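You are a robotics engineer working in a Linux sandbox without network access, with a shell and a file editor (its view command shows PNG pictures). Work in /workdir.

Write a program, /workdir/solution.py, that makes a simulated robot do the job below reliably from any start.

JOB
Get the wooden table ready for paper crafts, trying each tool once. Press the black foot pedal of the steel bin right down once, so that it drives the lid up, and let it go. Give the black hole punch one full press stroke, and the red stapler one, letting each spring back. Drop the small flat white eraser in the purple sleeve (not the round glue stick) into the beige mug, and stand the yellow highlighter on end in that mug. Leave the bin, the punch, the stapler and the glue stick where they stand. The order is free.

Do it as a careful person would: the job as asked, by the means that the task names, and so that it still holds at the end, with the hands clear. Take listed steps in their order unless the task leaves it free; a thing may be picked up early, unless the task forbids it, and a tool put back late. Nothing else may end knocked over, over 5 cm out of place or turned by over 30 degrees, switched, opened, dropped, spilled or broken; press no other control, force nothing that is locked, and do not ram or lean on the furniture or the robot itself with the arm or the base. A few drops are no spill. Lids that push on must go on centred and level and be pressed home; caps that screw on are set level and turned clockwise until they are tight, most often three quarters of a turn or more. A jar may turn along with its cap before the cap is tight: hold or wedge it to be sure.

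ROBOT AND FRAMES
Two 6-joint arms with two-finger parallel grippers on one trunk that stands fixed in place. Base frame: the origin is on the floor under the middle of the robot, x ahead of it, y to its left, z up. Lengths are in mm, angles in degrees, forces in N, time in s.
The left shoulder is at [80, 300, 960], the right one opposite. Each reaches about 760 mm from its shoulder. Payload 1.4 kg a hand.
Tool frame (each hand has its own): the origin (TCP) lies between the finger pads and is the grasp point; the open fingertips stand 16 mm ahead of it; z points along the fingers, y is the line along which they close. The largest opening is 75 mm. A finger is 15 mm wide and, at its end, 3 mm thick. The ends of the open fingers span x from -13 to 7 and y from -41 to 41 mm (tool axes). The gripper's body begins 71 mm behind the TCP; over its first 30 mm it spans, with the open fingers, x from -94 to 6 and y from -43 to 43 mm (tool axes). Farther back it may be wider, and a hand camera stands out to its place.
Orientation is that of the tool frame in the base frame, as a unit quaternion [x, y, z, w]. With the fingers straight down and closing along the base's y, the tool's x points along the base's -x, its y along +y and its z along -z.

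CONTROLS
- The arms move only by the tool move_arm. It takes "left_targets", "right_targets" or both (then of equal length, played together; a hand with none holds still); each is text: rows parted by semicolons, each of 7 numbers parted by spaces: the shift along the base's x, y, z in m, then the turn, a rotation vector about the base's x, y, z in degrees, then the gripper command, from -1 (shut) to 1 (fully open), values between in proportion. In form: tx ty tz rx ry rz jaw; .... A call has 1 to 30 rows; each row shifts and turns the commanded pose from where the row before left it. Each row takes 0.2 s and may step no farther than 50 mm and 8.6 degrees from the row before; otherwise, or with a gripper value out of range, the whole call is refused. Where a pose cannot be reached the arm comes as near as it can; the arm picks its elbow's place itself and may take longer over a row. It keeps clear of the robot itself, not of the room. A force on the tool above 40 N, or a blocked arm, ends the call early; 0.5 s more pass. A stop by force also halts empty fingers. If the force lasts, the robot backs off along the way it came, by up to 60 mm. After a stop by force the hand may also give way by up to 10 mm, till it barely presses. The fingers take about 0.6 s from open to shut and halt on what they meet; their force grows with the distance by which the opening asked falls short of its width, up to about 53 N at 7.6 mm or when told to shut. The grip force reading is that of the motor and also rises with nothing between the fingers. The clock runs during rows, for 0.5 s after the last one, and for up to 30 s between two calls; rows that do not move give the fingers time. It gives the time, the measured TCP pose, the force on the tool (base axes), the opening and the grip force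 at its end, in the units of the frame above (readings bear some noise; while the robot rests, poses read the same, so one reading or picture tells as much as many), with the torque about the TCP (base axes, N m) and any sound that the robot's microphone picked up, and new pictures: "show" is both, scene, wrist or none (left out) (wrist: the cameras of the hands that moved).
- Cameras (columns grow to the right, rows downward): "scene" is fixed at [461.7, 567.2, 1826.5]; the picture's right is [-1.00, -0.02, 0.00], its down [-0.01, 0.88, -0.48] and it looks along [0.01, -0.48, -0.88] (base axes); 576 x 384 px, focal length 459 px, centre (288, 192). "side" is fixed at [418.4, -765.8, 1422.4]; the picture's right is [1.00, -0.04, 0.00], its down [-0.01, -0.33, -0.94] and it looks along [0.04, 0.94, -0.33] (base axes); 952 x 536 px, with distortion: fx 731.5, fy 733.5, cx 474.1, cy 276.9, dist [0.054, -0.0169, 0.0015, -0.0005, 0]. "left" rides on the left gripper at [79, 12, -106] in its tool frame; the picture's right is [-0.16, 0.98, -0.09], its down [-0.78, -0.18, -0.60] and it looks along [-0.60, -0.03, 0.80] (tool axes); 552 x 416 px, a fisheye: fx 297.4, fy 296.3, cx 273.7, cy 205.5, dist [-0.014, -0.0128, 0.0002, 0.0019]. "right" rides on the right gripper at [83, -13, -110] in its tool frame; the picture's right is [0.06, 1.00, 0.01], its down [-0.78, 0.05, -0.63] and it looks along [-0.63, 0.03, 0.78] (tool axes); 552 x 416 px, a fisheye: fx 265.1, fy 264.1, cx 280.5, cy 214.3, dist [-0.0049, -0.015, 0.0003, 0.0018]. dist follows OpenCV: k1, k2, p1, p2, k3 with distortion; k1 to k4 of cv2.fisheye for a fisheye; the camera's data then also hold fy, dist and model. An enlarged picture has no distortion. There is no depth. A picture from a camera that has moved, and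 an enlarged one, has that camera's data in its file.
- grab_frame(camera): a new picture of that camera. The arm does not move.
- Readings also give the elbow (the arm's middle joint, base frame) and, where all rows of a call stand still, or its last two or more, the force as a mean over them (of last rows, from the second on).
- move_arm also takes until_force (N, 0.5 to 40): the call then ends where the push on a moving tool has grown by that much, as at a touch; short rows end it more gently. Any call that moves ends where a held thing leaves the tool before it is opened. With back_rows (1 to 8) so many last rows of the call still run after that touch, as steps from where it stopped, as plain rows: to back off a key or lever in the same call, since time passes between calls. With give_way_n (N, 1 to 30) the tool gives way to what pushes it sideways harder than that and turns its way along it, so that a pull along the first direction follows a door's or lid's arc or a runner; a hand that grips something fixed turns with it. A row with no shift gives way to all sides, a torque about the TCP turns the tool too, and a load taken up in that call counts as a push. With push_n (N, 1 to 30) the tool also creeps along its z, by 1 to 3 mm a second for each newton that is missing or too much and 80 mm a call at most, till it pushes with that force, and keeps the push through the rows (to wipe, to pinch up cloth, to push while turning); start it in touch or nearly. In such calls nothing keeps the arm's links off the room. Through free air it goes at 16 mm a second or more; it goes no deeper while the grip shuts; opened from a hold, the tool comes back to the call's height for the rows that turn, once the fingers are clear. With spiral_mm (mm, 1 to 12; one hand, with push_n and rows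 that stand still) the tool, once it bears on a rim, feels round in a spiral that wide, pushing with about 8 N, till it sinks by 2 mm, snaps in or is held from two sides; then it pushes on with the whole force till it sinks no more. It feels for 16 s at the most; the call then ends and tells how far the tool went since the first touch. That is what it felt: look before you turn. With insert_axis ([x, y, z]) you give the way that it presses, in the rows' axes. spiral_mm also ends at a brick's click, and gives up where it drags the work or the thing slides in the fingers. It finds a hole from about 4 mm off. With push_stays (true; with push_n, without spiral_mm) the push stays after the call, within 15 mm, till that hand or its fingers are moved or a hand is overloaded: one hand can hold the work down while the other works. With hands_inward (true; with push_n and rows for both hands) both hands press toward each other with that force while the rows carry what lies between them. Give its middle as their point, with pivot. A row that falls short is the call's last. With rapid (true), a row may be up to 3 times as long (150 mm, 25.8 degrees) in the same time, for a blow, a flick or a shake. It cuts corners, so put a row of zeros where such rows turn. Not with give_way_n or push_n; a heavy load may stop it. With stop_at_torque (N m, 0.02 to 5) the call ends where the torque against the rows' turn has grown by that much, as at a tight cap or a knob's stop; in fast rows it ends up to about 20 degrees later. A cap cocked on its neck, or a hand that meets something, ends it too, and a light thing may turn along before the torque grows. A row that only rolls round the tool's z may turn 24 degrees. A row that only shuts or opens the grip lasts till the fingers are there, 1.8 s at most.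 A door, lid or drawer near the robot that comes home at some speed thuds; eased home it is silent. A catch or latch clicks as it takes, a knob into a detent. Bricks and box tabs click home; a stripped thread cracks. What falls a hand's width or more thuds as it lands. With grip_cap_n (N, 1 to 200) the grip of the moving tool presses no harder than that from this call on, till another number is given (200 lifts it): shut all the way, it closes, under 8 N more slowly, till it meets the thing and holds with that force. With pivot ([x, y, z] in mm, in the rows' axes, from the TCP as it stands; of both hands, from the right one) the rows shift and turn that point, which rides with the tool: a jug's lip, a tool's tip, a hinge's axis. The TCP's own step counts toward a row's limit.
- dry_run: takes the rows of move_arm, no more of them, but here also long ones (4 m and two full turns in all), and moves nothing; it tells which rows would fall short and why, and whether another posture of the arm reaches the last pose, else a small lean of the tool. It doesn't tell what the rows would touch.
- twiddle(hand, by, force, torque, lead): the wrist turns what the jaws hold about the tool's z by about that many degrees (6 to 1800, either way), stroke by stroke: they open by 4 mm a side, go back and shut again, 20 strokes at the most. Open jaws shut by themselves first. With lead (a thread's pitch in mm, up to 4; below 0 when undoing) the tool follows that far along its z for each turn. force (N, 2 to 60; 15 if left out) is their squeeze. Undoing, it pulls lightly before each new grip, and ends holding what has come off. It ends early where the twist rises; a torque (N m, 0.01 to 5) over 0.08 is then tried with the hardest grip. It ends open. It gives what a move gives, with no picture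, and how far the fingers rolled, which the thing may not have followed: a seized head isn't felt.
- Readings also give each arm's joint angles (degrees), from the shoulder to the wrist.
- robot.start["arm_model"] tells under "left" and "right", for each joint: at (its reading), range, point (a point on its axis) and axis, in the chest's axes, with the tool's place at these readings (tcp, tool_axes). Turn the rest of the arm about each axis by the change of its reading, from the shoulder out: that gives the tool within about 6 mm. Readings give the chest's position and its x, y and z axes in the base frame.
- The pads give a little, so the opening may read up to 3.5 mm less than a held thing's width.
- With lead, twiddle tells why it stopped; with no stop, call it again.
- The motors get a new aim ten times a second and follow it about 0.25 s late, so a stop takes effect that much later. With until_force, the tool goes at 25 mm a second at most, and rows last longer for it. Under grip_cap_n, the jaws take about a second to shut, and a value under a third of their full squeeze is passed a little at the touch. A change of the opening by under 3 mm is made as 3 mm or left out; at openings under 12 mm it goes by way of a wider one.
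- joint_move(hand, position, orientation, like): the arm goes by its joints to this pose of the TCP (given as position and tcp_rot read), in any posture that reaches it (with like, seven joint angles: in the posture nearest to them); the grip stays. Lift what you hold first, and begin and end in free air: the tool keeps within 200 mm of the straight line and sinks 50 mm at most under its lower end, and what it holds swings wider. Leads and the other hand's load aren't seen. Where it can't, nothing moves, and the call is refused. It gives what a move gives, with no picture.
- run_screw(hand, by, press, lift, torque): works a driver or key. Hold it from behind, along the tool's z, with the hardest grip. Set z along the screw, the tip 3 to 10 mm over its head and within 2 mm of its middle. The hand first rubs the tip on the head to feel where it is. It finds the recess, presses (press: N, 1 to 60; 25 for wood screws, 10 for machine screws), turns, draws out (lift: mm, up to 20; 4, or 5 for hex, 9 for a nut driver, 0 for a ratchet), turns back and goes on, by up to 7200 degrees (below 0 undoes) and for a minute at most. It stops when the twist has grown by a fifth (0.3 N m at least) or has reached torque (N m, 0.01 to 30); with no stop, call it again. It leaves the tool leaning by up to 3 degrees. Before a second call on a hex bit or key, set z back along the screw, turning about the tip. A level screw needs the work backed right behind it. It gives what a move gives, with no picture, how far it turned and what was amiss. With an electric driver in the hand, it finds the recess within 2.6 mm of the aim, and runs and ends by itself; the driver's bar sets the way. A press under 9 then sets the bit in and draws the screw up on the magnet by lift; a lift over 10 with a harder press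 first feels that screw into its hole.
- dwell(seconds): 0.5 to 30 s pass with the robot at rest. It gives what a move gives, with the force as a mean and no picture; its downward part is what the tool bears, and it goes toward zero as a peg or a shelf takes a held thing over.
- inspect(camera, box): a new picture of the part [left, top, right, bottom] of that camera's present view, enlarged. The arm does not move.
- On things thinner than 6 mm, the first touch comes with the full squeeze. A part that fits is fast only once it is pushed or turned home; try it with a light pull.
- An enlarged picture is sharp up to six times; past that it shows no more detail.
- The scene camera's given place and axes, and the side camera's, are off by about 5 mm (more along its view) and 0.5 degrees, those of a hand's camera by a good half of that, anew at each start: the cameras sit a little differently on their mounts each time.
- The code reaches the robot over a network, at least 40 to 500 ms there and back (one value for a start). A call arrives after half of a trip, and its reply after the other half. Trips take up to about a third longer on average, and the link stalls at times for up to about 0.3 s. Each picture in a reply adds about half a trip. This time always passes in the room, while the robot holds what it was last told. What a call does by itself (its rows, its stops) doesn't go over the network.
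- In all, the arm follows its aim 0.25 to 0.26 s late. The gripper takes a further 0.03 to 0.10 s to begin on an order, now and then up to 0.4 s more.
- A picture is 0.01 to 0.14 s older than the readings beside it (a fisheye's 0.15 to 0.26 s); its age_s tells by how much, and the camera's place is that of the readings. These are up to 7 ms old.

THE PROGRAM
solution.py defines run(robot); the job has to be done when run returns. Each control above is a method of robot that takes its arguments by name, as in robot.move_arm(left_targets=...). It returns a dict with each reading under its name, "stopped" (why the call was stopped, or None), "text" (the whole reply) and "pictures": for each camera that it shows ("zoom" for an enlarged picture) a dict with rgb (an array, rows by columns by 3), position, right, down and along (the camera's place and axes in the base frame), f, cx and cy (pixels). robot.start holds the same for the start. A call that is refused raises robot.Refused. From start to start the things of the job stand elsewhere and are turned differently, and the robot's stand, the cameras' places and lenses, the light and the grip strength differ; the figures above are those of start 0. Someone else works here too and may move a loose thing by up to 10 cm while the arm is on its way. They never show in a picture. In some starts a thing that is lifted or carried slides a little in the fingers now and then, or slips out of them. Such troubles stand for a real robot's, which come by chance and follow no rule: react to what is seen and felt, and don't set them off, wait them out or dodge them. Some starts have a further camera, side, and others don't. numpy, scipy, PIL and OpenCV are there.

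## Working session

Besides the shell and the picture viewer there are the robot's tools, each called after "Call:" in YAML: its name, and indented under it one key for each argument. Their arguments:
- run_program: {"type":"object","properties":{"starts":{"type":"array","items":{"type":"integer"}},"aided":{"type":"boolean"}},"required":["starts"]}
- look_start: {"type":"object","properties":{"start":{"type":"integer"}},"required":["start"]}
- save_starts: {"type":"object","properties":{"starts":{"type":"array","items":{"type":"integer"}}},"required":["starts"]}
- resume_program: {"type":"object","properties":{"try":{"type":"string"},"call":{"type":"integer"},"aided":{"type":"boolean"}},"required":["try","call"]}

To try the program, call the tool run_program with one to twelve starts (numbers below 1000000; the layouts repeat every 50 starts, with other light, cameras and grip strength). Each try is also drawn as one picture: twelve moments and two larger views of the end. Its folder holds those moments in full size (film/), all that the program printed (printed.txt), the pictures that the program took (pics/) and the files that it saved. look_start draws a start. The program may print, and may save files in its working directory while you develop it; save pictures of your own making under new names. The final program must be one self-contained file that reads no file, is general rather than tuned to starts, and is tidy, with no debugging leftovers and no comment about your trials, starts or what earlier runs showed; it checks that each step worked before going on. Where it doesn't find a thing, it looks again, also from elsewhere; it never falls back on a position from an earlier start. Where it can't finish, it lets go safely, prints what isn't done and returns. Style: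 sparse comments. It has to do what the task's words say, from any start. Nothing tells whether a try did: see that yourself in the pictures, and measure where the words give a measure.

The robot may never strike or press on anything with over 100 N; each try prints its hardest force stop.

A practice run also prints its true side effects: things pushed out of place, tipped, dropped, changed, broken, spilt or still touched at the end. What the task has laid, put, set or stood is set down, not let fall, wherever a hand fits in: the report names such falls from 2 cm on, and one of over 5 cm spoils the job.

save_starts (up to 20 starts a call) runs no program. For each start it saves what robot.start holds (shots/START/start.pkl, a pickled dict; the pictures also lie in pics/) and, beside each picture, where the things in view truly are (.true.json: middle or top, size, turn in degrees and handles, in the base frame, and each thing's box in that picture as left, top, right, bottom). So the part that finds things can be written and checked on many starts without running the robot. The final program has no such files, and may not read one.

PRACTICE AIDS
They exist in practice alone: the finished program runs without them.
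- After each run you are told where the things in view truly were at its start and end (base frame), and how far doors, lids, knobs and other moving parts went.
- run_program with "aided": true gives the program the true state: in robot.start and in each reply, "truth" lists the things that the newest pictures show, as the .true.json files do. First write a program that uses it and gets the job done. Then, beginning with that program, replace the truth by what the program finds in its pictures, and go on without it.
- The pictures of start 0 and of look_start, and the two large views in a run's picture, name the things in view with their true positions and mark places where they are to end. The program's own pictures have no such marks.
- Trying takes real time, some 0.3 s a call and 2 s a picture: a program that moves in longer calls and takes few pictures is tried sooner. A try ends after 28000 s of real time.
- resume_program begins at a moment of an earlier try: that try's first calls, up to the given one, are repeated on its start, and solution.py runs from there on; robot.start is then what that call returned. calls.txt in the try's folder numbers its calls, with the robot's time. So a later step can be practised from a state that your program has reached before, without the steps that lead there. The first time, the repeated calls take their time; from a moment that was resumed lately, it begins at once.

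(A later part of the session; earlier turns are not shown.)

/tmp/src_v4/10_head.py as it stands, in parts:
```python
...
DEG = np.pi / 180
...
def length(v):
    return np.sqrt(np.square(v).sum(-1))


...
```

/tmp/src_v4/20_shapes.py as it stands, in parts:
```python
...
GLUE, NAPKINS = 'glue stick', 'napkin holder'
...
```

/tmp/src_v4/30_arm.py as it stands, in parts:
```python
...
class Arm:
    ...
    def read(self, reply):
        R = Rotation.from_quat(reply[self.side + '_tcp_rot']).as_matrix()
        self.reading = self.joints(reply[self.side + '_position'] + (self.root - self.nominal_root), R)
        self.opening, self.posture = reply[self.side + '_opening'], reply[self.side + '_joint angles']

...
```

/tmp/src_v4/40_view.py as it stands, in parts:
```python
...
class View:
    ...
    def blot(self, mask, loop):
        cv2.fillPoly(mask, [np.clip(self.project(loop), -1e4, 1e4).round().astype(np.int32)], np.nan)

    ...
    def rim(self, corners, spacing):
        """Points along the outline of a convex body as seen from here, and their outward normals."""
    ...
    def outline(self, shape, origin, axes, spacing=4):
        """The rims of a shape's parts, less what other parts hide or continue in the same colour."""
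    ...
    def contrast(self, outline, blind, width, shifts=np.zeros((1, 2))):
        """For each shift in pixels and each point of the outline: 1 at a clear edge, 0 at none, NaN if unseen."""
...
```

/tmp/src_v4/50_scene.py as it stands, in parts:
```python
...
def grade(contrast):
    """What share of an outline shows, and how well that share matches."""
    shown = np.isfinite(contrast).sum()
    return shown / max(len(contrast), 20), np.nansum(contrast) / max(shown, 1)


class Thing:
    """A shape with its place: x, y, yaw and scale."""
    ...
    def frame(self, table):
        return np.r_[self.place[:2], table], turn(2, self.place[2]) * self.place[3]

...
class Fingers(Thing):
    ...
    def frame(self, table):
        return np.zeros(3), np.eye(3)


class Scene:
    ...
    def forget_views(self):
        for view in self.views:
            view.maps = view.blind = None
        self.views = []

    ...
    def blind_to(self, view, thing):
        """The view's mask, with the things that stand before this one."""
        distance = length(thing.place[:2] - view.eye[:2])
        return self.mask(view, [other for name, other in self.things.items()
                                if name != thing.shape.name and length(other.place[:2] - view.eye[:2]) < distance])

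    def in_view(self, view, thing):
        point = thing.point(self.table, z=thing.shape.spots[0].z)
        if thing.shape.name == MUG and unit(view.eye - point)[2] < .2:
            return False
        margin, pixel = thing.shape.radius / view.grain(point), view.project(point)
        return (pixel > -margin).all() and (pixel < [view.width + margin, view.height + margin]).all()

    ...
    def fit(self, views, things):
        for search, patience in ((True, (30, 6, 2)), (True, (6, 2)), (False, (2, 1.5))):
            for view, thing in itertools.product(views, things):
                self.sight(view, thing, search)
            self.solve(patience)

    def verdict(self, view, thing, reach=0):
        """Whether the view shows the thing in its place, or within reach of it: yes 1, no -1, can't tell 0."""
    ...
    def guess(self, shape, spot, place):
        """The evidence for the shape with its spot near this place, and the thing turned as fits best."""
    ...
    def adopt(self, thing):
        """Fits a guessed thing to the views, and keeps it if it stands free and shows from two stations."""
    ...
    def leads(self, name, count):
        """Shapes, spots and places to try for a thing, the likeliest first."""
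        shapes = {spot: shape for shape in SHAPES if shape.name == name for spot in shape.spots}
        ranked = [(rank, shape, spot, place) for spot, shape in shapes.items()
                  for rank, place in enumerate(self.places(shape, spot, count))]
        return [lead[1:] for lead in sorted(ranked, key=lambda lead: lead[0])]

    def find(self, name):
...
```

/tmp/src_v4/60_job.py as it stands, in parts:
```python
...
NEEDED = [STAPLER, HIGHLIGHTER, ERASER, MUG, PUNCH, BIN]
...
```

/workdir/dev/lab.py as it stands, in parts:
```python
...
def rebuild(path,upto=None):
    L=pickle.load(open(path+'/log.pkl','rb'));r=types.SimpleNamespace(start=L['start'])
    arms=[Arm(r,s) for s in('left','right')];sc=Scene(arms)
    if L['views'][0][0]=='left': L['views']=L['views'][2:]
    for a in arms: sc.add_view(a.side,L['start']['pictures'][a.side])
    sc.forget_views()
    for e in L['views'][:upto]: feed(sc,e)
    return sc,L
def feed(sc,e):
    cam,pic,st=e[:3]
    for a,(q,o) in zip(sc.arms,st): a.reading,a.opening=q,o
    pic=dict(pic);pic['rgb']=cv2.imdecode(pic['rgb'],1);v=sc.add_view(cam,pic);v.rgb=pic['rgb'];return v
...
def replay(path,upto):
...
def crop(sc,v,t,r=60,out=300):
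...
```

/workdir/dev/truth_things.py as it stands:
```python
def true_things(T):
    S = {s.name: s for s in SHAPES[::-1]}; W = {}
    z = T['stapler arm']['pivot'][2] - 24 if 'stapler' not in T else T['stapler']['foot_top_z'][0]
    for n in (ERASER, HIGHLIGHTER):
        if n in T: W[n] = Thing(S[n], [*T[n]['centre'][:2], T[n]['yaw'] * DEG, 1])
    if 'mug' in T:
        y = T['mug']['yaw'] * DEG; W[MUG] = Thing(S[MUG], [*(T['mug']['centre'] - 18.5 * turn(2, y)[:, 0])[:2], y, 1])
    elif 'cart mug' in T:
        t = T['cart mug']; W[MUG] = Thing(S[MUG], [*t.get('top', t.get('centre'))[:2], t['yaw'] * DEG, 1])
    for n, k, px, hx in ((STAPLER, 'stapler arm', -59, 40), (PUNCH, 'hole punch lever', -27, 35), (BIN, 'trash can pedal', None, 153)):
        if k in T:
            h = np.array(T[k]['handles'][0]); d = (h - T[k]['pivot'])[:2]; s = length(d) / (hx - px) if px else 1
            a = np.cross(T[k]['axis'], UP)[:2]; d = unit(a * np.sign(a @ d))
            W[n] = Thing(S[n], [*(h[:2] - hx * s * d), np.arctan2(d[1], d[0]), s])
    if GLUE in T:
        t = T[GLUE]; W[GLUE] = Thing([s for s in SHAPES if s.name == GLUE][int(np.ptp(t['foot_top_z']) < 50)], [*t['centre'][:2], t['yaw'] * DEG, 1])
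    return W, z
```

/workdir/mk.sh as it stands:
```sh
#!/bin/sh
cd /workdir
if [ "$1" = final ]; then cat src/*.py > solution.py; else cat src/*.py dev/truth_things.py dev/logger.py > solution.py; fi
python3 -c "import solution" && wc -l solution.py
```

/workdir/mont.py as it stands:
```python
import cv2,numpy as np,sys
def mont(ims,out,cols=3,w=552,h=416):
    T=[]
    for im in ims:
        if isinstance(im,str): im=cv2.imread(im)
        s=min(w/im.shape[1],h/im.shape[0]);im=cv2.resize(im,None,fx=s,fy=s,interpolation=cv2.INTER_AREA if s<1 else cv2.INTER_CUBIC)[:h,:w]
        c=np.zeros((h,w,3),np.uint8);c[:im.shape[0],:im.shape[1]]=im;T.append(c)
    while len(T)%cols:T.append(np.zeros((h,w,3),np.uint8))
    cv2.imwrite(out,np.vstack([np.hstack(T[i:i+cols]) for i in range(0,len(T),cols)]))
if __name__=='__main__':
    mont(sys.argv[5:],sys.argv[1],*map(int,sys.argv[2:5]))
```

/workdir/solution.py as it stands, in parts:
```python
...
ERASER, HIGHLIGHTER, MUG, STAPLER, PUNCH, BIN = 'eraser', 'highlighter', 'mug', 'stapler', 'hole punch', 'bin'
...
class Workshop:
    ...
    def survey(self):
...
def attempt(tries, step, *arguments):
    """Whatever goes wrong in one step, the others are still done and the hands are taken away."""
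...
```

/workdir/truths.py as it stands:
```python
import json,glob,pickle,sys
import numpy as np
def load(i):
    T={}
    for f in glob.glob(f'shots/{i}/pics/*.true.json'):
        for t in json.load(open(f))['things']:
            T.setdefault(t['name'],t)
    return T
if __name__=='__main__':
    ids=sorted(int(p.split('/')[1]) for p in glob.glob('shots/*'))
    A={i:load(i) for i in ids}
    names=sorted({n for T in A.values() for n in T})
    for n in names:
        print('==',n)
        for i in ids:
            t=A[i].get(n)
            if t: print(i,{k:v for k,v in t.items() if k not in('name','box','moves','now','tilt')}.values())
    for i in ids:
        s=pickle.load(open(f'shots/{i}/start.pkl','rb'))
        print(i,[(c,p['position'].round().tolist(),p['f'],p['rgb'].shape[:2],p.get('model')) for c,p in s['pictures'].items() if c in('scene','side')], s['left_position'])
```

```bash
cd /workdir && cat dev/lab.py; sed -n 1,39p src/20_shapes.py; ls dev; ls runs/057_start511/pics | grep png | head -24 | tr '\n' ' '
```

```text
import os;os.environ['OMP_NUM_THREADS']=os.environ['OPENBLAS_NUM_THREADS']='1'
import sys,glob,pickle,time,types;sys.path[:0]=['.','dev']
for _f in sorted(glob.glob('src/*.py')): exec(compile(open(_f).read(),_f,'exec'))
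cv2.setNumThreads(1)
from mont import mont
from truths import load
np.set_printoptions(precision=1,suppress=True,linewidth=190)
exec(open('dev/truth_things.py').read())
def rebuild(path,upto=None):
    L=pickle.load(open(path+'/log.pkl','rb'));r=types.SimpleNamespace(start=L['start'])
    arms=[Arm(r,s) for s in('left','right')];sc=Scene(arms)
    if L['views'][0][0]=='left': L['views']=L['views'][2:]
    for a in arms: sc.add_view(a.side,L['start']['pictures'][a.side])
    sc.forget_views()
    for e in L['views'][:upto]: feed(sc,e)
    return sc,L
def feed(sc,e):
    cam,pic,st=e[:3]
    for a,(q,o) in zip(sc.arms,st): a.reading,a.opening=q,o
    pic=dict(pic);pic['rgb']=cv2.imdecode(pic['rgb'],1);v=sc.add_view(cam,pic);v.rgb=pic['rgb'];return v
def draw(sc,v,things=None,k=1):
    im=cv2.resize(v.rgb[...,::-1],None,fx=k,fy=k,interpolation=cv2.INTER_CUBIC)
    m=cv2.resize(np.isnan(v.blind).astype(np.uint8),None,fx=k,fy=k)>0;im[m]=im[m]//2+np.uint8([60,0,0])
    for t in things or sc.things.values():
        if not sc.in_view(v,t): continue
        o=v.outline(t.shape,*t.frame(sc.table));c=v.contrast(o,sc.blind_to(v,t),3)[0]
        for u,cc in zip(v.project(o.points),c):
            if np.isfinite(cc): cv2.circle(im,tuple(((u+.5)*k-.5).round().astype(int).tolist()),k-1,(0,255,0) if cc>.5 else (255,0,255),-1)
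    return im
def errors(sc,T):
    W,z=true_things(T);o=[f'z{sc.table-z:+.0f}']
    for n in NEEDED+[GLUE,NAPKINS]:
        t=sc.things.get(n)
        if t is None: o.append(n[:4]+':NONE');continue
        vd=[sc.verdict(v,t) for v in sc.views];s=f'+{vd.count(1)}'+(f'-{vd.count(-1)}' if -1 in vd else '')
        if n in W:
            d=t.place-W[n].place;a=(d[2]/DEG+180)%360-180
            o.append(f'{n[:4]}{s}({d[0]:.0f},{d[1]:.0f},{a:.0f})'+('!!' if length(d[:2])>15 or abs(a)>8 and n!=GLUE else ''))
        else: o.append(n[:4]+s)
    return ' '.join(o)
def replay(path,upto):
    sc,L=rebuild(path,0);V=L['views'];n=max(i for i,v in enumerate(V) if not v[5])+1
    for e in V[:n]: feed(sc,e)
    for k in NEEDED+[GLUE,NAPKINS]: sc.find(k)
    sc.fit(sc.views,sc.things.values())
    for e in V[n:upto]:
        for k in list(sc.things):
            if k not in e[5]: del sc.things[k]
        for k in e[5]:
            if k not in sc.things: sc.find(k)
        if e[4]==0: sc.forget_views()
        v=feed(sc,e);sc.fit([v],sc.things.values())
    return sc,L
def crop(sc,v,t,r=60,out=300):
    c=v.project(t.point(sc.table,z=t.shape.spots[0].z));h=r/v.grain(t.point(sc.table));k=out/2/h
    M=np.array([[k,0,out/2-k*c[0]],[0,k,out/2-k*c[1]]]);im=cv2.warpAffine(np.ascontiguousarray(v.rgb[...,::-1]),M,(out,out),flags=cv2.INTER_CUBIC)
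    o=v.outline(t.shape,*t.frame(sc.table));bl=sc.blind_to(v,t);cc=v.contrast(o,bl,3)[0]
    for u,x in zip(v.project(o.points),cc):
        cv2.circle(im,tuple((M@np.r_[u,1]).round().astype(int).tolist()),1,(255,0,0) if not np.isfinite(x) else (0,255,0) if x>.5 else (255,0,255),-1)
    g=grade(cc[o.parts==0]);cv2.putText(im,f'{v.station[0]} {g[0]:.2f} {g[1]:.2f} {grade(cc)[1]:.2f} v{sc.verdict(v,t)} {sc.verdict(v,t,8)}',(3,14),0,.45,(0,255,255),1)
    return im
# Shapes: the origin lies on the table; x points to the handle, the pedal or the free end.

def slab(x0, x1, half, z0, z1, corner=0.):
    arc = np.linspace(0, np.pi / 2, min(10, int(corner / 3) + 1))
    rim = np.c_[(x1 - x0) / 2 - corner * (1 - np.cos(arc)), half - corner * (1 - np.sin(arc))]
    return np.array([((x0 + x1) / 2 + i * x, j * y, z) for x, y in rim for i, j, z in grid((-1, 1), (-1, 1), (z0, z1))])


def drum(radius, z0, z1):
    return slab(-radius, radius, radius, z0, z1, radius)


def rod(x0, x1, radius, height):
    return drum(radius, x0, x1)[:, ::-1] + height * UP


def mirrored(*corners):
    return np.r_[corners, np.multiply(corners, [1, -1, 1])]


class Part:
    """A convex piece of one colour."""

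    def __init__(self, colour, corners, wall=0):
        self.colour, self.corners, self.wall = colour, corners, wall
        self.planes = np.unique(ConvexHull(corners).equations.round(4), axis=0)
        self.middle, self.half = (corners.min(0) + corners.max(0)) / 2, np.ptp(corners, axis=0) / 2
        self.rounding = (self.half[:2].sum() - np.abs(corners - self.middle)[:, :2].sum(1).max()) / (2 - 2 ** .5)


class Shape:
    """The first part is the one that must be seen; the spots are patches of colour to search for."""

    def __init__(self, name, spots, *parts, size_error=.01, faintest=.6):
        self.name, self.spots, self.parts, self.size_error, self.faintest = name, spots, parts, size_error, faintest
        self.radius = max(length(part.corners[:, :2]).max() for part in parts)


Spot = namedtuple('Spot', 'colour x z width ring slim', defaults=[0, False])
ba.py
ba0.pkl
ba1.pkl
ba2.pkl
ba5.pkl
base.py
caltest.py
colstat.py
drift.py
ed.py
errfit.py
exp1.py
exp2.py
exp3.py
exp4.py
exp_head.py
fake.py
fingers.py
grips.py
handcheck.py
inhand.py
inmug.py
inmug2.py
inset.py
lab.py
logger.py
near.py
pairs.pkl
pics.py
poses.py
pressonly.py
ptest.py
ptest2.py
rank.py
regress.py
regress2.py
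resume.py
sec.py
shapes.py
stand.sh
sum.py
survey.py
t1.py
t2.py
t3.py
trav.py
truth_things.py
vtest.py
000_left.png 000_right.png 000_scene.png 000_side.png 006_scene.png 007_side.png 011_right.png 014_right.png 019_left.png 023_left.png 027_left.png 031_left.png 032_scene.png 036_left.png 057_left.png 058_scene.png 059_side.png 063_left.png 064_zoom.png 065_zoom.png 071_right.png 076_left.png 080_left.png 081_zoom.png 
```

```bash
cd /workdir && P=runs/057_start511/pics; python3 mont.py view/m511.png 3 552 400 $P/006_scene.png $P/007_side.png $P/011_right.png $P/014_right.png $P/019_left.png $P/023_left.png $P/027_left.png $P/063_left.png $P/064_zoom.png; cat dev/survey.py | head -20; cat dev/regress.py dev/regress2.py
```

```text
exec(open('dev/lab.py').read())
for r in sys.argv[1:]:
    if not os.path.exists(r+'/log.pkl'): continue
    sc,L=rebuild(r,0);V=L['views'];n=max(i for i,v in enumerate(V) if not v[5])+1
    for e in V[:n]:
        if e[0]!='side': feed(sc,e)
    for k in NEEDED: sc.find(k)
    sc.fit(sc.views,sc.things.values())
    T=dict(V[-1][3]);T.update(V[n][3])
    s=errors(sc,T).split(' glue')[0]
    print(r[5:],s if '!!' in s or 'NONE' in s else s.split()[-1],flush=True)
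exec(open('dev/lab.py').read())
from scipy.optimize import minimize
D=[]
def torque(arm,q):
    def h(q):
        p,R,fa=arm.links(q);return (p+R@[-35,0,-110])[2]*.9+fa[0][2]*.4+fa[1][2]*.8+fa[5][2]*1.3
    return np.array([(h(q+1e-4*e)-h(q))/1e-4 for e in np.eye(6)])*-9.81/1000
for f in sorted(glob.glob('runs/*/poses.pkl')):
    P=pickle.load(open(f,'rb'));st=pickle.load(open(f'shots/{f.split("start")[1].split("/")[0]}/start.pkl','rb'))
    for s in('left','right'):
        arm=Arm(types.SimpleNamespace(start=st),s);y=[];C=[];B={};I=[]
        for v in P:
            if v['side']!=s or np.trace(v['cov'][:3,:3])>40: continue
            q=v['q'];p,R=arm.pose(q+1e-5*np.eye(7,6));eyes=p+R@v['mount'][0];ax=R[-1]@v['mount'][1]
            J=np.c_[eyes[:6]-eyes[-1],Rotation.from_matrix(R[:6]@R[-1].T).as_rotvec()].T/1e-5
            y.append(np.r_[v['eye']-eyes[-1],Rotation.from_matrix(v['axes']@ax.T).as_rotvec()]);C.append(v['cov']);t=torque(arm,q);Z=np.zeros((3,3));I.append((v['i'],q))
            fa=arm.links(q)[2];lk=np.array([unit(fa[5]-arm.root),unit(fa[1]-fa[5]),R[-1][:,2]]).T
            b=dict(off=J*DEG,mount=np.r_[ax[:,:2],Z[:,:2]],along=np.r_[ax[:,2:],Z[:,2:]],mrot=np.r_[Z,ax]*DEG,root=np.eye(6,3),tilt=np.r_[np.cross(np.eye(3),eyes[-1]-arm.root).T,np.eye(3)][:,:2]*DEG,links=np.r_[lk,Z],
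                   sag=(J*t*[1,1,1,8,8,8])*DEG/10,lash=J*np.tanh(t/[1,1,1,.1,.1,.05])*DEG)
            for k in b: B.setdefault(k,[]).append(b[k])
        if y: D.append((f,s,np.concatenate(y),block_diag(*C),{k:np.vstack(b) for k,b in B.items()},I))
def nll(sig,show=False):
    tot=0
    for f,s,y,C,B,I in D:
        N=C+np.diag(np.tile([sig['p']**2]*3+[(sig['r']*DEG)**2]*3,len(y)//6));K=N+sum(sig[k]**2*B[k]@B[k].T for k in B if k in sig)
        a=np.linalg.solve(K,y);tot+=y@a+np.linalg.slogdet(K)[1]
        if show: print(f[5:16],s[0],len(y)//6,*[f'{k}{sig[k]**2*B[k].T@a}' for k in show])
        if show and '14' in f and s=='left':
            for (i,q),r in zip(I,(N@a).reshape(-1,6)): print('     ',i,(q/DEG).round(),r[:3],r[3:]/DEG)
    return tot/2
base=['p','r','off','mount','along','mrot']
for extra in ([],['root'],['links'],['sag'],['lash'],['root','tilt','links','sag','lash']):
    ks=base+extra;r=minimize(lambda x:nll(dict(zip(ks,np.exp(x)))),np.zeros(len(ks))-.5,method='L-BFGS-B',bounds=[(-4,3)]*len(ks));sig=dict(zip(ks,np.exp(r.x)))
    print(round(r.fun,1),{k:round(float(v),2) for k,v in sig.items()})
nll(sig,['off','root','sag','lash','mount','along'])
exec(open('dev/lab.py').read())
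from scipy.optimize import minimize
def torque(arm,q):
    def h(q):
        p,R,fa=arm.links(q);return (p+R@[-35,0,-110])[2]*.9+fa[0][2]*.4+fa[1][2]*.8+fa[5][2]*1.3
    return np.array([(h(q+1e-4*e)-h(q))/1e-4 for e in np.eye(6)])*-9.81/1000
D=[]
for f in sorted(glob.glob('runs/*/poses.pkl')):
    P=pickle.load(open(f,'rb'));st=pickle.load(open(f'shots/{f.split("start")[1].split("/")[0]}/start.pkl','rb'))
    for s in('left','right'):
        arm=Arm(types.SimpleNamespace(start=st),s);y=[];C=[];B={};I=[]
        p,R=arm.pose(arm.reading+1e-5*np.eye(7,6));H=np.r_[(p[:6]-p[-1]).T/1e-5,np.zeros((3,6))];t0=torque(arm,arm.reading)
        for v in P:
            if v['side']!=s or np.trace(v['cov'][:3,:3])>40: continue
            q=v['q'];p,R=arm.pose(q+1e-5*np.eye(7,6));eyes=p+R@v['mount'][0];ax=R[-1]@v['mount'][1]
            J=np.c_[eyes[:6]-eyes[-1],Rotation.from_matrix(R[:6]@R[-1].T).as_rotvec()].T/1e-5
            y.append(np.r_[v['eye']-eyes[-1],Rotation.from_matrix(v['axes']@ax.T).as_rotvec()]);C.append(v['cov']);t=torque(arm,q);Z=np.zeros((3,3));I.append((v['i'],q))
            fa=arm.links(q)[2];lk=np.array([unit(fa[5]-arm.root),unit(fa[1]-fa[5]),R[-1][:,2]]).T
            b=dict(offa=J[:,:3]*DEG,offw=J[:,3:]*DEG,hoffa=(J-H)[:,:3]*DEG,hoffw=(J-H)[:,3:]*DEG,mount=np.r_[ax[:,:2],Z[:,:2]],along=np.r_[ax[:,2:],Z[:,2:]],mrot=np.r_[Z,ax]*DEG,root=np.eye(6,3),tilt=np.r_[np.cross(np.eye(3),eyes[-1]-arm.root).T,np.eye(3)][:,:2]*DEG,links=np.r_[lk,Z],
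                   sag=(J*t*[1,1,1,8,8,8])*DEG/10,lash=J*np.tanh(t/[1,1,1,.1,.1,.05])*DEG,
                   trot=np.r_[np.cross(R[-1].T,eyes[-1]-p[-1]).T,R[-1]]*DEG)
            for k in b: B.setdefault(k,[]).append(b[k])
        if y: D.append((f,s,np.concatenate(y),block_diag(*C),{k:np.vstack(b) for k,b in B.items()},I))
def nll(sig,mean=(),show=False):
    tot=0;A=0;g=0
    for f,s,y,C,B,I in D:
        N=C+np.diag(np.tile([sig['p']**2]*3+[(sig['r']*DEG)**2]*3,len(y)//6));K=N+sum(sig[k]**2*B[k]@B[k].T for k in B if k in sig)
        a=np.linalg.solve(K,y);tot+=y@a+np.linalg.slogdet(K)[1]
        if mean: M=np.hstack([B[k] for k in mean]);A=A+M.T@np.linalg.solve(K,M);g=g+M.T@a
    if mean:
        m=np.linalg.solve(A+.01*np.eye(len(g)),g);tot-=g@m
        if show: print('    mean',mean,np.round(m,2).tolist())
    return tot/2
base=['p','r','mount','along','mrot']
for extra,mean in ((['offa','offw'],()),(['offa','offw','root'],()),(['hoffa','hoffw'],()),(['hoffa','hoffw','root'],()),(['hoffa','hoffw','root','tilt'],()),(['hoffa','hoffw','root','tilt'],('sag','root')),(['hoffa','hoffw','root'],('sag','root')),(['hoffa','hoffw','root','tilt','sag','lash','links'],('sag','root','lash','links'))):
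    ks=base+extra;r=minimize(lambda x:nll(dict(zip(ks,np.exp(x))),mean),np.zeros(len(ks))-.5,method='L-BFGS-B',bounds=[(-4,3)]*len(ks));sig=dict(zip(ks,np.exp(r.x)))
    print(round(r.fun,1),{k:round(float(v),2) for k,v in sig.items()},flush=True);nll(sig,mean,True)
sig={'p': 1.03, 'r': 0.14, 'mount': 2.27, 'along': 4.27, 'mrot': 0.23, 'hoffa': 0.25, 'hoffw': 1.84, 'root': 1.73}
nll(sig,('mount','along','mrot','root'),True)
for f,s,y,C,B,I in D:
    N=C+np.diag(np.tile([sig['p']**2]*3+[(sig['r']*DEG)**2]*3,len(y)//6));K=N+sum(sig[k]**2*B[k]@B[k].T for k in B if k in sig);a=np.linalg.solve(K,y)
    print(f,s,len(I),*[(sig[k]**2*B[k].T@a,np.sqrt(np.diag(sig[k]**2*np.eye(B[k].shape[1])-sig[k]**4*B[k].T@np.linalg.solve(K,B[k])))) for k in('mount','along')])
```

View /workdir/view/m511.png

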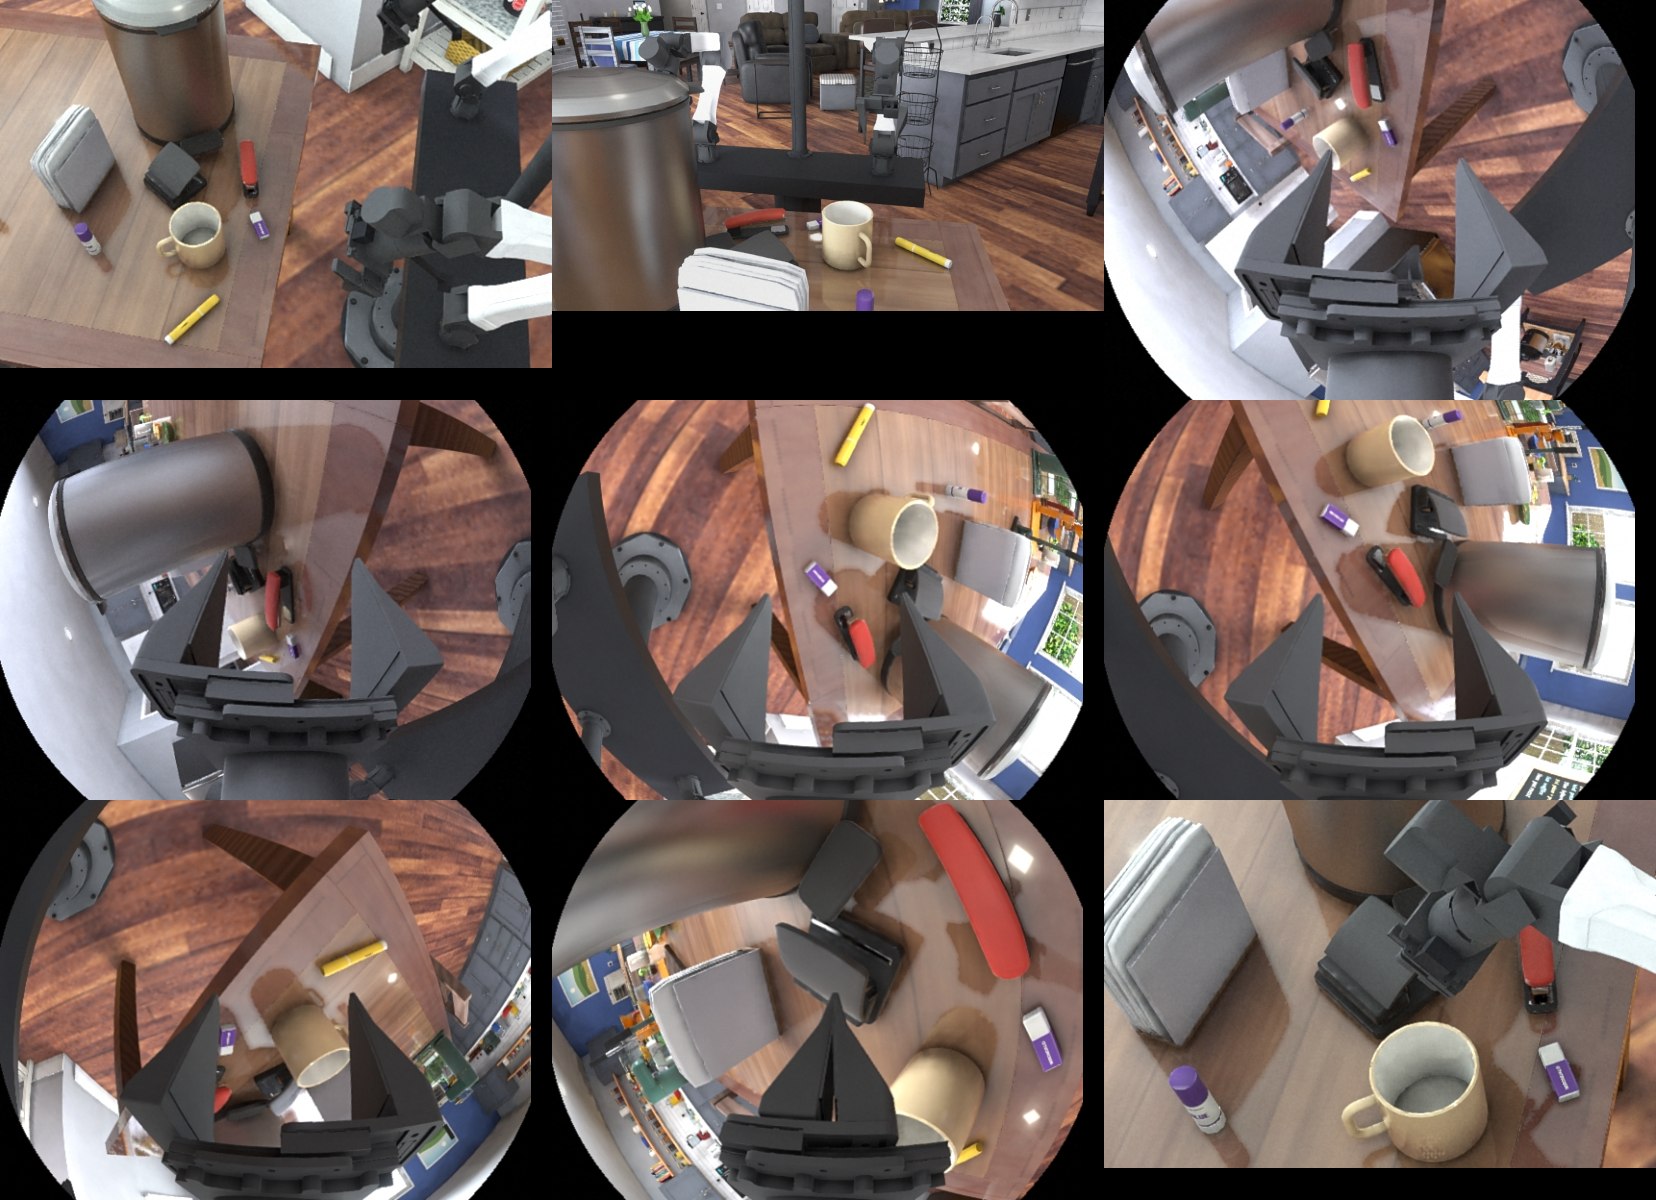

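```bash
cd /workdir && ./mk.sh; cat >> solution.py <<'E'
def _run(robot):
    shop = Workshop(robot)
    shop.survey()
    for name in (BIN, PUNCH): attempt(1, shop.press, name)
E
```

```text
1618 solution.py
```

Call:
run_program:
  starts: [511]
  aided: true

```text
start 511: the program ran to its end; ended at 228 s after 108 calls; force stops 0; side effects: none; picture: runs/058_start511/film.png
truly, at the start (base frame, mm): trash can pedal middle [663.0, 21.0, 938.0], turned to -0.0 degrees (shut 0.0, open 6.0); hole punch lever middle [695.0, 108.0, 955.0], turned to -0.0 degrees (shut 0.0, open 16.0); stapler arm middle [546.0, 48.0, 937.0], turned to -0.0 degrees (shut 0.0, open 9.0); eraser middle [488.0, 182.0, 904.0], turned -55.0 degrees; highlighter middle [562.0, 407.0, 907.0], turned -122.0 degrees; mug middle [608.0, 267.0, 949.0], turned 38.0 degrees; stapler middle [545.0, 50.0, 913.0], turned -71.0 degrees; trash can middle [752.0, -100.0, 1071.0], turned -144.0 degrees; hole punch middle [700.0, 116.0, 917.0], turned -31.0 degrees
truly, at the end (base frame, mm): trash can pedal middle [663.0, 21.0, 938.0], turned to -0.0 degrees (shut 0.0, open 6.0); hole punch lever middle [695.0, 108.0, 955.0], turned to -0.0 degrees (shut 0.0, open 16.0); stapler arm middle [546.0, 48.0, 937.0], turned to -0.0 degrees (shut 0.0, open 9.0); eraser middle [488.0, 182.0, 904.0], turned -55.0 degrees; cart mug top [593.0, 256.0, 904.0], turned 38.0 degrees; highlighter middle [562.0, 407.0, 907.0], turned -122.0 degrees; stapler middle [545.0, 50.0, 913.0], turned -71.0 degrees; mug middle [608.0, 267.0, 949.0], turned 38.0 degrees; hole punch middle [700.0, 116.0, 917.0], turned -31.0 degrees; trash can middle [752.0, -100.0, 1071.0], turned -144.0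 degrees; glue stick middle [809.0, 311.0, 945.0], turned -167.0 degrees; stack of napkins middle [892.0, 161.0, 994.0], turned 84.0 degrees; napkin holder middle [892.0, 161.0, 974.0], turned 84.0 degrees; trash can lid middle [751.0, -99.0, 1262.0], turned to -0.0 degrees (shut 0.0, open 94.0)
truly, parts that move: trash can pedal turns from 0 (shut) to 6 (open) degrees: -0 at the start, -0 to 6.5 on the way, -0 at the end; hole punch lever turns from 0 (shut) to 16 (open) degrees: -0 at the start, -0 to -0 on the way, -0 at the end; stapler arm turns from 0 (shut) to 9 (open) degrees: -0 at the start, -0 to -0 on the way, -0 at the end; trash can lid turns from 0 (shut) to 94 (open) degrees: -0 at the start, -0 to 8.2 on the way, -0 at the end
the hole punch is not to be seen
```

```bash
cd /workdir && grep -v "   at \|ODD" runs/058_start511/notes.txt | cut -c1-170
```

```text
[22|7] find stapler [544.6  50.2   1.9   0.9] err(-1,0,2,0)
[22|7] find highlighter [560.9 407.1   4.2   1. ] err(-1,0,-2,0)
[22|7] find eraser [487.7 181.    5.3   1. ] err(-0,-1,-2,0)
[22|7] find mug [593.6 255.3   0.7   1. ] err(0,-0,-1,-0)
[22|7] find hole punch [697.3 114.7   4.2   1. ] err(-3,-1,-0,-0)
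[22|7] find bin [751.1 -99.5   2.2   1. ] err(0,1,-1,1)
[22|7] find glue stick [807.3 310.5   1.7   0.9] 
[22|7] find napkin holder [889.7 161.6   1.5   1. ] 
[26|9] in place bin True {'sta': 2, 'hig': 1, 'era': 1, 'mug': 1, 'hol': 1, 'bin': 1, 'glu': 2, 'nap': 1} err(-1,0,-2,1)
[26|9] plan bin left cost 93 tilt 50 bank -33 None True  [-23.1  53.7  46.9  29.4  -2.9 -42.6]
[40|10] depths bin  [-2.8 -3.7 -4.4 -4.  -4.8 -2.3 13.7 24.3 29.4 29.5]
[47|13] find hole punch False 
[52|16] find hole punch False 
[56|17] find hole punch False 
[60|18] find hole punch [696.1 116.6   4.2   1. ] err(-4,1,-1,0)
[60|18] in place hole punch False {'sta': 5, 'hig': 4, 'era': 5, 'mug': 5, 'bin': 3, 'glu': 6, 'nap': 8, 'hol': 1} err(-4,1,-1,0)
[65|21] find hole punch False 
[70|24] find hole punch False 
[74|25] find hole punch [695.8 117.1   4.2   1. ] err(-5,1,-1,0)
[74|25] in place hole punch False {'sta': 5, 'hig': 3, 'era': 3, 'mug': 4, 'bin': 5, 'glu': 6, 'nap': 7, 'hol': 1} err(-5,1,-1,0)
[80|28] find hole punch False 
[85|31] find hole punch False 
[89|32] find hole punch False 
[93|33] find hole punch False 
[97|35] find hole punch False 
[100|36] find hole punch False 
[104|37] find hole punch False 
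[108|38] find hole punch False 
[108|38] TROUBLE the hole punch is not to be seen
```

```bash
cd /workdir && cat > /tmp/a.py <<'E'
exec(open('dev/lab.py').read())
sc,L=replay('runs/058_start511',9)
V=L['views'];t=sc.things[PUNCH];print(t.place*[1,1,1/DEG,100]);W,z=true_things(V[-1][3]);print(W[PUNCH].place*[1,1,1/DEG,100],z,sc.table)
ims=[]
for i in [0,2,4,5,7,8,10,11,13,14,16,17,18,21,24,25,28,31]:
    sc.forget_views();v=feed(sc,V[i]);sc.fit([v],[x for n,x in sc.things.items() if n!=PUNCH])
    ims.append(crop(sc,v,t,85,260))
cv2.imwrite('view/p511.png',np.vstack([np.hstack(ims[i:i+6]) for i in range(0,18,6)]))
E
python3 /tmp/a.py
```

```text
[696.2 115.3 238.9 101.4]
[ 700.3  115.9 -120.7  102.6] 899.0 897.4348015959471
```

View /workdir/view/p511.png

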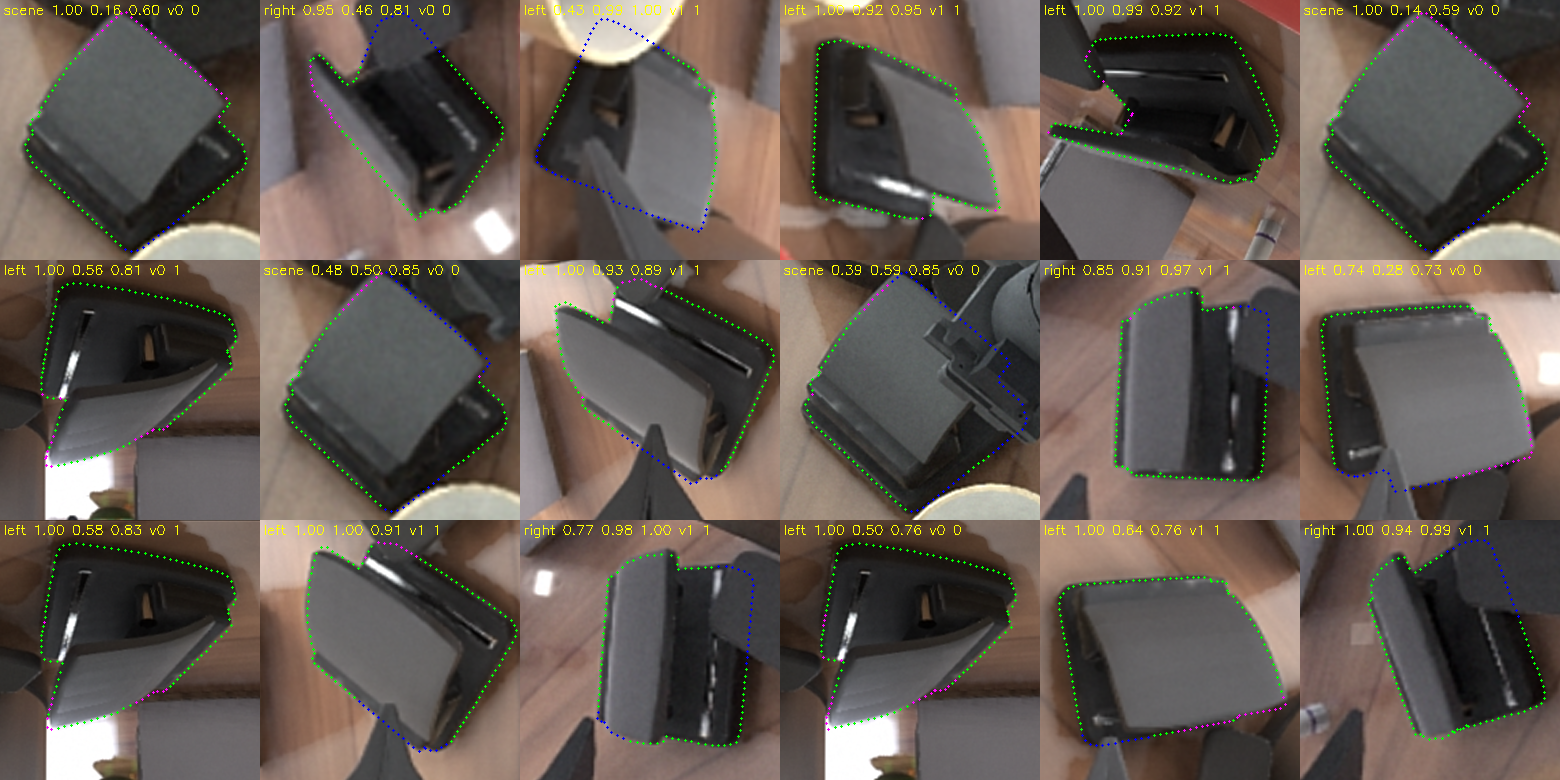

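```bash
cd /workdir && cat > /tmp/a.py <<'E'
exec(open('dev/lab.py').read())
sc,L=replay('runs/058_start511',9)
V=L['views'];t=sc.things[PUNCH]
sc.forget_views();ims=[]
for i in range(10,18):
    v=feed(sc,V[i]);sc.fit([v],[x for n,x in sc.things.items() if n!=PUNCH])
    if V[i][0]=='side': ims.append(crop(sc,v,t,100,400))
print([(v.station[0],sc.verdict(v,t)) for v in sc.views])
del sc.things[PUNCH]
A=list(sc.views)
for n in (3,6,7,8):
    sc.views=A[:n]
    for shape,spot,place in sc.leads(PUNCH,3):
        e,g=sc.guess(shape,spot,place);print(n,place,round(e),g.place*[1,1,1/DEG,1],sc.adopt(g),[sc.verdict(v,g) for v in sc.views]);sc.things.pop(PUNCH,0)
cv2.imwrite('view/p511b.png',np.hstack(ims))
E
python3 /tmp/a.py
```

```text
[('left', 0), ('scene', 0), ('side', -1), ('left', 1), ('scene', 0), ('side', -1), ('right', 1), ('left', 0)]
3 [662. 124.] 29 [662.  124.  236.8   1. ] False [0, 0, -1]
3 [142. 336.] 5 [142.  336.   93.2   1. ] False [0, -1, -1]
3 [ 146. -192.] 3 [ 146.  -192.    -3.9    1. ] False [0, -1, -1]
6 [666. 124.] 79 [666.  124.  240.7   1. ] False [0, 0, -1, 1, 0, -1]
6 [142. 336.] 5 [142.  336.   93.2   1. ] False [0, -1, -1, 0, 0, -1]
6 [354. 352.] 18 [354.  352.  186.4   1. ] False [0, -1, 0, 0, 0, 0]
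7 [666. 120.] 112 [666.  120.  240.7   1. ] False [0, 0, -1, 1, 0, -1, 1]
7 [142. 336.] 5 [142.  336.   93.2   1. ] False [0, -1, -1, 0, 0, -1, 0]
7 [354. 352.] 18 [354.  352.  186.4   1. ] False [0, -1, 0, 0, 0, 0, 0]
8 [666. 120.] 131 [666.  120.  240.7   1. ] False [0, 0, -1, 1, 0, -1, 1, 0]
8 [830. 176.] 1 [830.  176.  182.5   1. ] False [-1, -1, 0, -1, -1, 0, -1, -1]
8 [142. 336.] 5 [142.  336.   93.2   1. ] False [0, -1, -1, 0, 0, -1, 0, 0]
```

View /workdir/view/p511b.png

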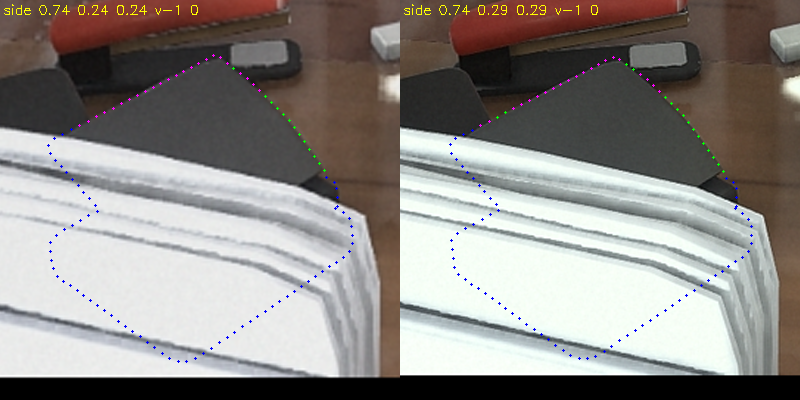

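```bash
cd /workdir && cat dev/vtest.py dev/truth_things.py; ls runs/*/log.pkl | wc -l; nproc; free -g | head -2; diff -rq src /tmp/src_v4
```

```text
exec(open('dev/lab.py').read())
for p in sys.argv[1:]:
    t=time.time();sc,L=rebuild(p,8)
    for n in NEEDED+[GLUE,NAPKINS]: sc.find(n)
    sc.fit(sc.views,list(sc.things.values()))
    print(p[5:],f'{time.time()-t:.0f}s',errors(sc,L['views'][len(sc.views)-1][3]),flush=True)
    mont([draw(sc,v,k=2) for v in sc.views],f'view/v{p.split("start")[1]}.png',3,640,470)
def true_things(T):
    S = {s.name: s for s in SHAPES[::-1]}; W = {}
    z = T['stapler arm']['pivot'][2] - 24 if 'stapler' not in T else T['stapler']['foot_top_z'][0]
    for n in (ERASER, HIGHLIGHTER):
        if n in T: W[n] = Thing(S[n], [*T[n]['centre'][:2], T[n]['yaw'] * DEG, 1])
    if 'mug' in T:
        y = T['mug']['yaw'] * DEG; W[MUG] = Thing(S[MUG], [*(T['mug']['centre'] - 18.5 * turn(2, y)[:, 0])[:2], y, 1])
    elif 'cart mug' in T:
        t = T['cart mug']; W[MUG] = Thing(S[MUG], [*t.get('top', t.get('centre'))[:2], t['yaw'] * DEG, 1])
    for n, k, px, hx in ((STAPLER, 'stapler arm', -59, 40), (PUNCH, 'hole punch lever', -27, 35), (BIN, 'trash can pedal', None, 153)):
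        if k in T:
            h = np.array(T[k]['handles'][0]); d = (h - T[k]['pivot'])[:2]; s = length(d) / (hx - px) if px else 1
            a = np.cross(T[k]['axis'], UP)[:2]; d = unit(a * np.sign(a @ d))
            W[n] = Thing(S[n], [*(h[:2] - hx * s * d), np.arctan2(d[1], d[0]), s])
    if GLUE in T:
        t = T[GLUE]; W[GLUE] = Thing([s for s in SHAPES if s.name == GLUE][int(np.ptp(t['foot_top_z']) < 50)], [*t['centre'][:2], t['yaw'] * DEG, 1])
    return W, z
215
2
               total        used        free      shared  buff/cache   available
Mem:               3           0           3           0           0           3
```

```bash
cd /workdir && cat > dev/verd.py <<'E'
exec(open('dev/lab.py').read())
def blind2(sc,view,thing):
    blind=sc.blind_to(view,thing);cols={p.colour for p in thing.shape.parts}-{None}
    for n,o in sc.things.items():
        if n==thing.shape.name: continue
        for part,corners in zip(o.shape.parts,o.corners(sc.table)):
            if part.colour==thing.shape.parts[0].colour:
                points,normals=view.rim(corners,6);view.blot(blind,points+3*normals)
    return blind
def meas(sc,v,t):
    o=v.outline(t.shape,*t.frame(sc.table));r=[]
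    for b in (sc.blind_to(v,t),blind2(sc,v,t)):
        c=v.contrast(o,b,3)[0];r+= [*grade(c[o.parts==0]),*grade(c)]
    return r
rng=np.random.default_rng(0);out=[];seen=set()
runs=[r[:-8] for r in sorted(glob.glob('runs/0[3-9]*/log.pkl'))[::-1]]
runs=[r for r in runs if not (r.split('start')[1] in seen or seen.add(r.split('start')[1]))][int(sys.argv[1])::2][:32]
for r in runs:
    try:
        sc,L=rebuild(r,0);V=L['views'];n=max(i for i,v in enumerate(V) if not v[5])+1
        for e in V[:n]: feed(sc,e)
        for k in NEEDED+[GLUE,NAPKINS]: sc.find(k)
        sc.fit(sc.views,sc.things.values())
        def do(v,i):
            T=dict(V[-1][3]);T.update(V[i][3]);W,z=true_things(T)
            for k in NEEDED:
                t=sc.things.get(k)
                if t is None or k not in W or length(W[k].place[:2]-t.place[:2])>7 or not sc.in_view(v,t): continue
                out.append((r,i,v.station[0],k,'true',meas(sc,v,t)))
                a=rng.uniform(0,7);d=rng.uniform(20,90);u=Thing(t.shape,t.place+[d*np.cos(a),d*np.sin(a),rng.normal(0,.2),0])
                if sc.in_view(v,u): out.append((r,i,v.station[0],k,'moved',meas(sc,v,u)))
                if k==PUNCH: out.append((r,i,v.station[0],k,'turned',meas(sc,v,Thing(t.shape,t.place+[0,0,np.pi/2*rng.integers(1,4),0]))))
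        for i,v in enumerate(sc.views): do(v,i)
        for i in range(n,min(len(V),n+11)):
            sc.forget_views();v=feed(sc,V[i]);sc.fit([v],sc.things.values());do(v,i)
    except Exception as e: print(r,repr(e))
pickle.dump(out,open(f'/tmp/verd{sys.argv[1]}.pkl','wb'))
E
time (python3 dev/verd.py 0 & python3 dev/verd.py 1; wait)
cat > dev/verd2.py <<'E'
import pickle,numpy as np
D=pickle.load(open('/tmp/verd0.pkl','rb'))+pickle.load(open('/tmp/verd1.pkl','rb'))
def rule(m,k,new):
    share,match,oshare,overall=m[4:] if new else m[:4]
    f={'bin':.44,'hole punch':.45 if new>1 else .6}.get(k,.6)
    there=share>.35 and match>f and overall>max(.5,1.1-match)
    return int(there)-int(share>.6 and max(match,overall)<.4 and (new<2 or oshare>.4))
print(len({d[0] for d in D}))
for k in sorted({d[3] for d in D}):
    for kind in('true','moved','turned'):
        X=[d for d in D if d[3]==k and d[4]==kind]
        if X: print(k[:9].ljust(9),kind.ljust(6),len(X),*[[[rule(d[5],k,n) for d in X].count(s) for s in(1,0,-1)] for n in(0,1,2)])
print([(d[0][5:],d[1],d[2],d[3],np.round(d[5][4:],2).tolist()) for d in D if d[4]=='true' and rule(d[5],d[3],2)<0][:25])
E
python3 dev/verd2.py
```

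```text
43
bin       true   685 [389, 296, 0] [388, 297, 0] [388, 297, 0]
bin       moved  682 [4, 390, 288] [4, 392, 286] [4, 405, 273]
eraser    true   589 [450, 139, 0] [450, 139, 0] [450, 139, 0]
eraser    moved  573 [0, 176, 397] [0, 176, 397] [0, 185, 388]
highlight true   567 [388, 179, 0] [388, 179, 0] [388, 179, 0]
highlight moved  553 [7, 227, 319] [7, 227, 319] [7, 227, 319]
hole punc true   699 [459, 235, 5] [473, 226, 0] [487, 212, 0]
hole punc moved  698 [3, 296, 399] [4, 340, 354] [5, 341, 352]
hole punc turned 699 [26, 605, 68] [26, 615, 58] [55, 592, 52]
mug       true   543 [398, 144, 1] [401, 141, 1] [401, 141, 1]
mug       moved  532 [0, 177, 355] [0, 184, 348] [0, 184, 348]
stapler   true   697 [510, 187, 0] [510, 187, 0] [510, 187, 0]
stapler   moved  692 [3, 309, 380] [3, 309, 380] [3, 309, 380]
[('030_start283', 2, 'right', 'mug', [0.76, 0.35, 0.83, 0.39])]
real	5m1.169s
user	9m38.310s
sys	0m2.030s
```

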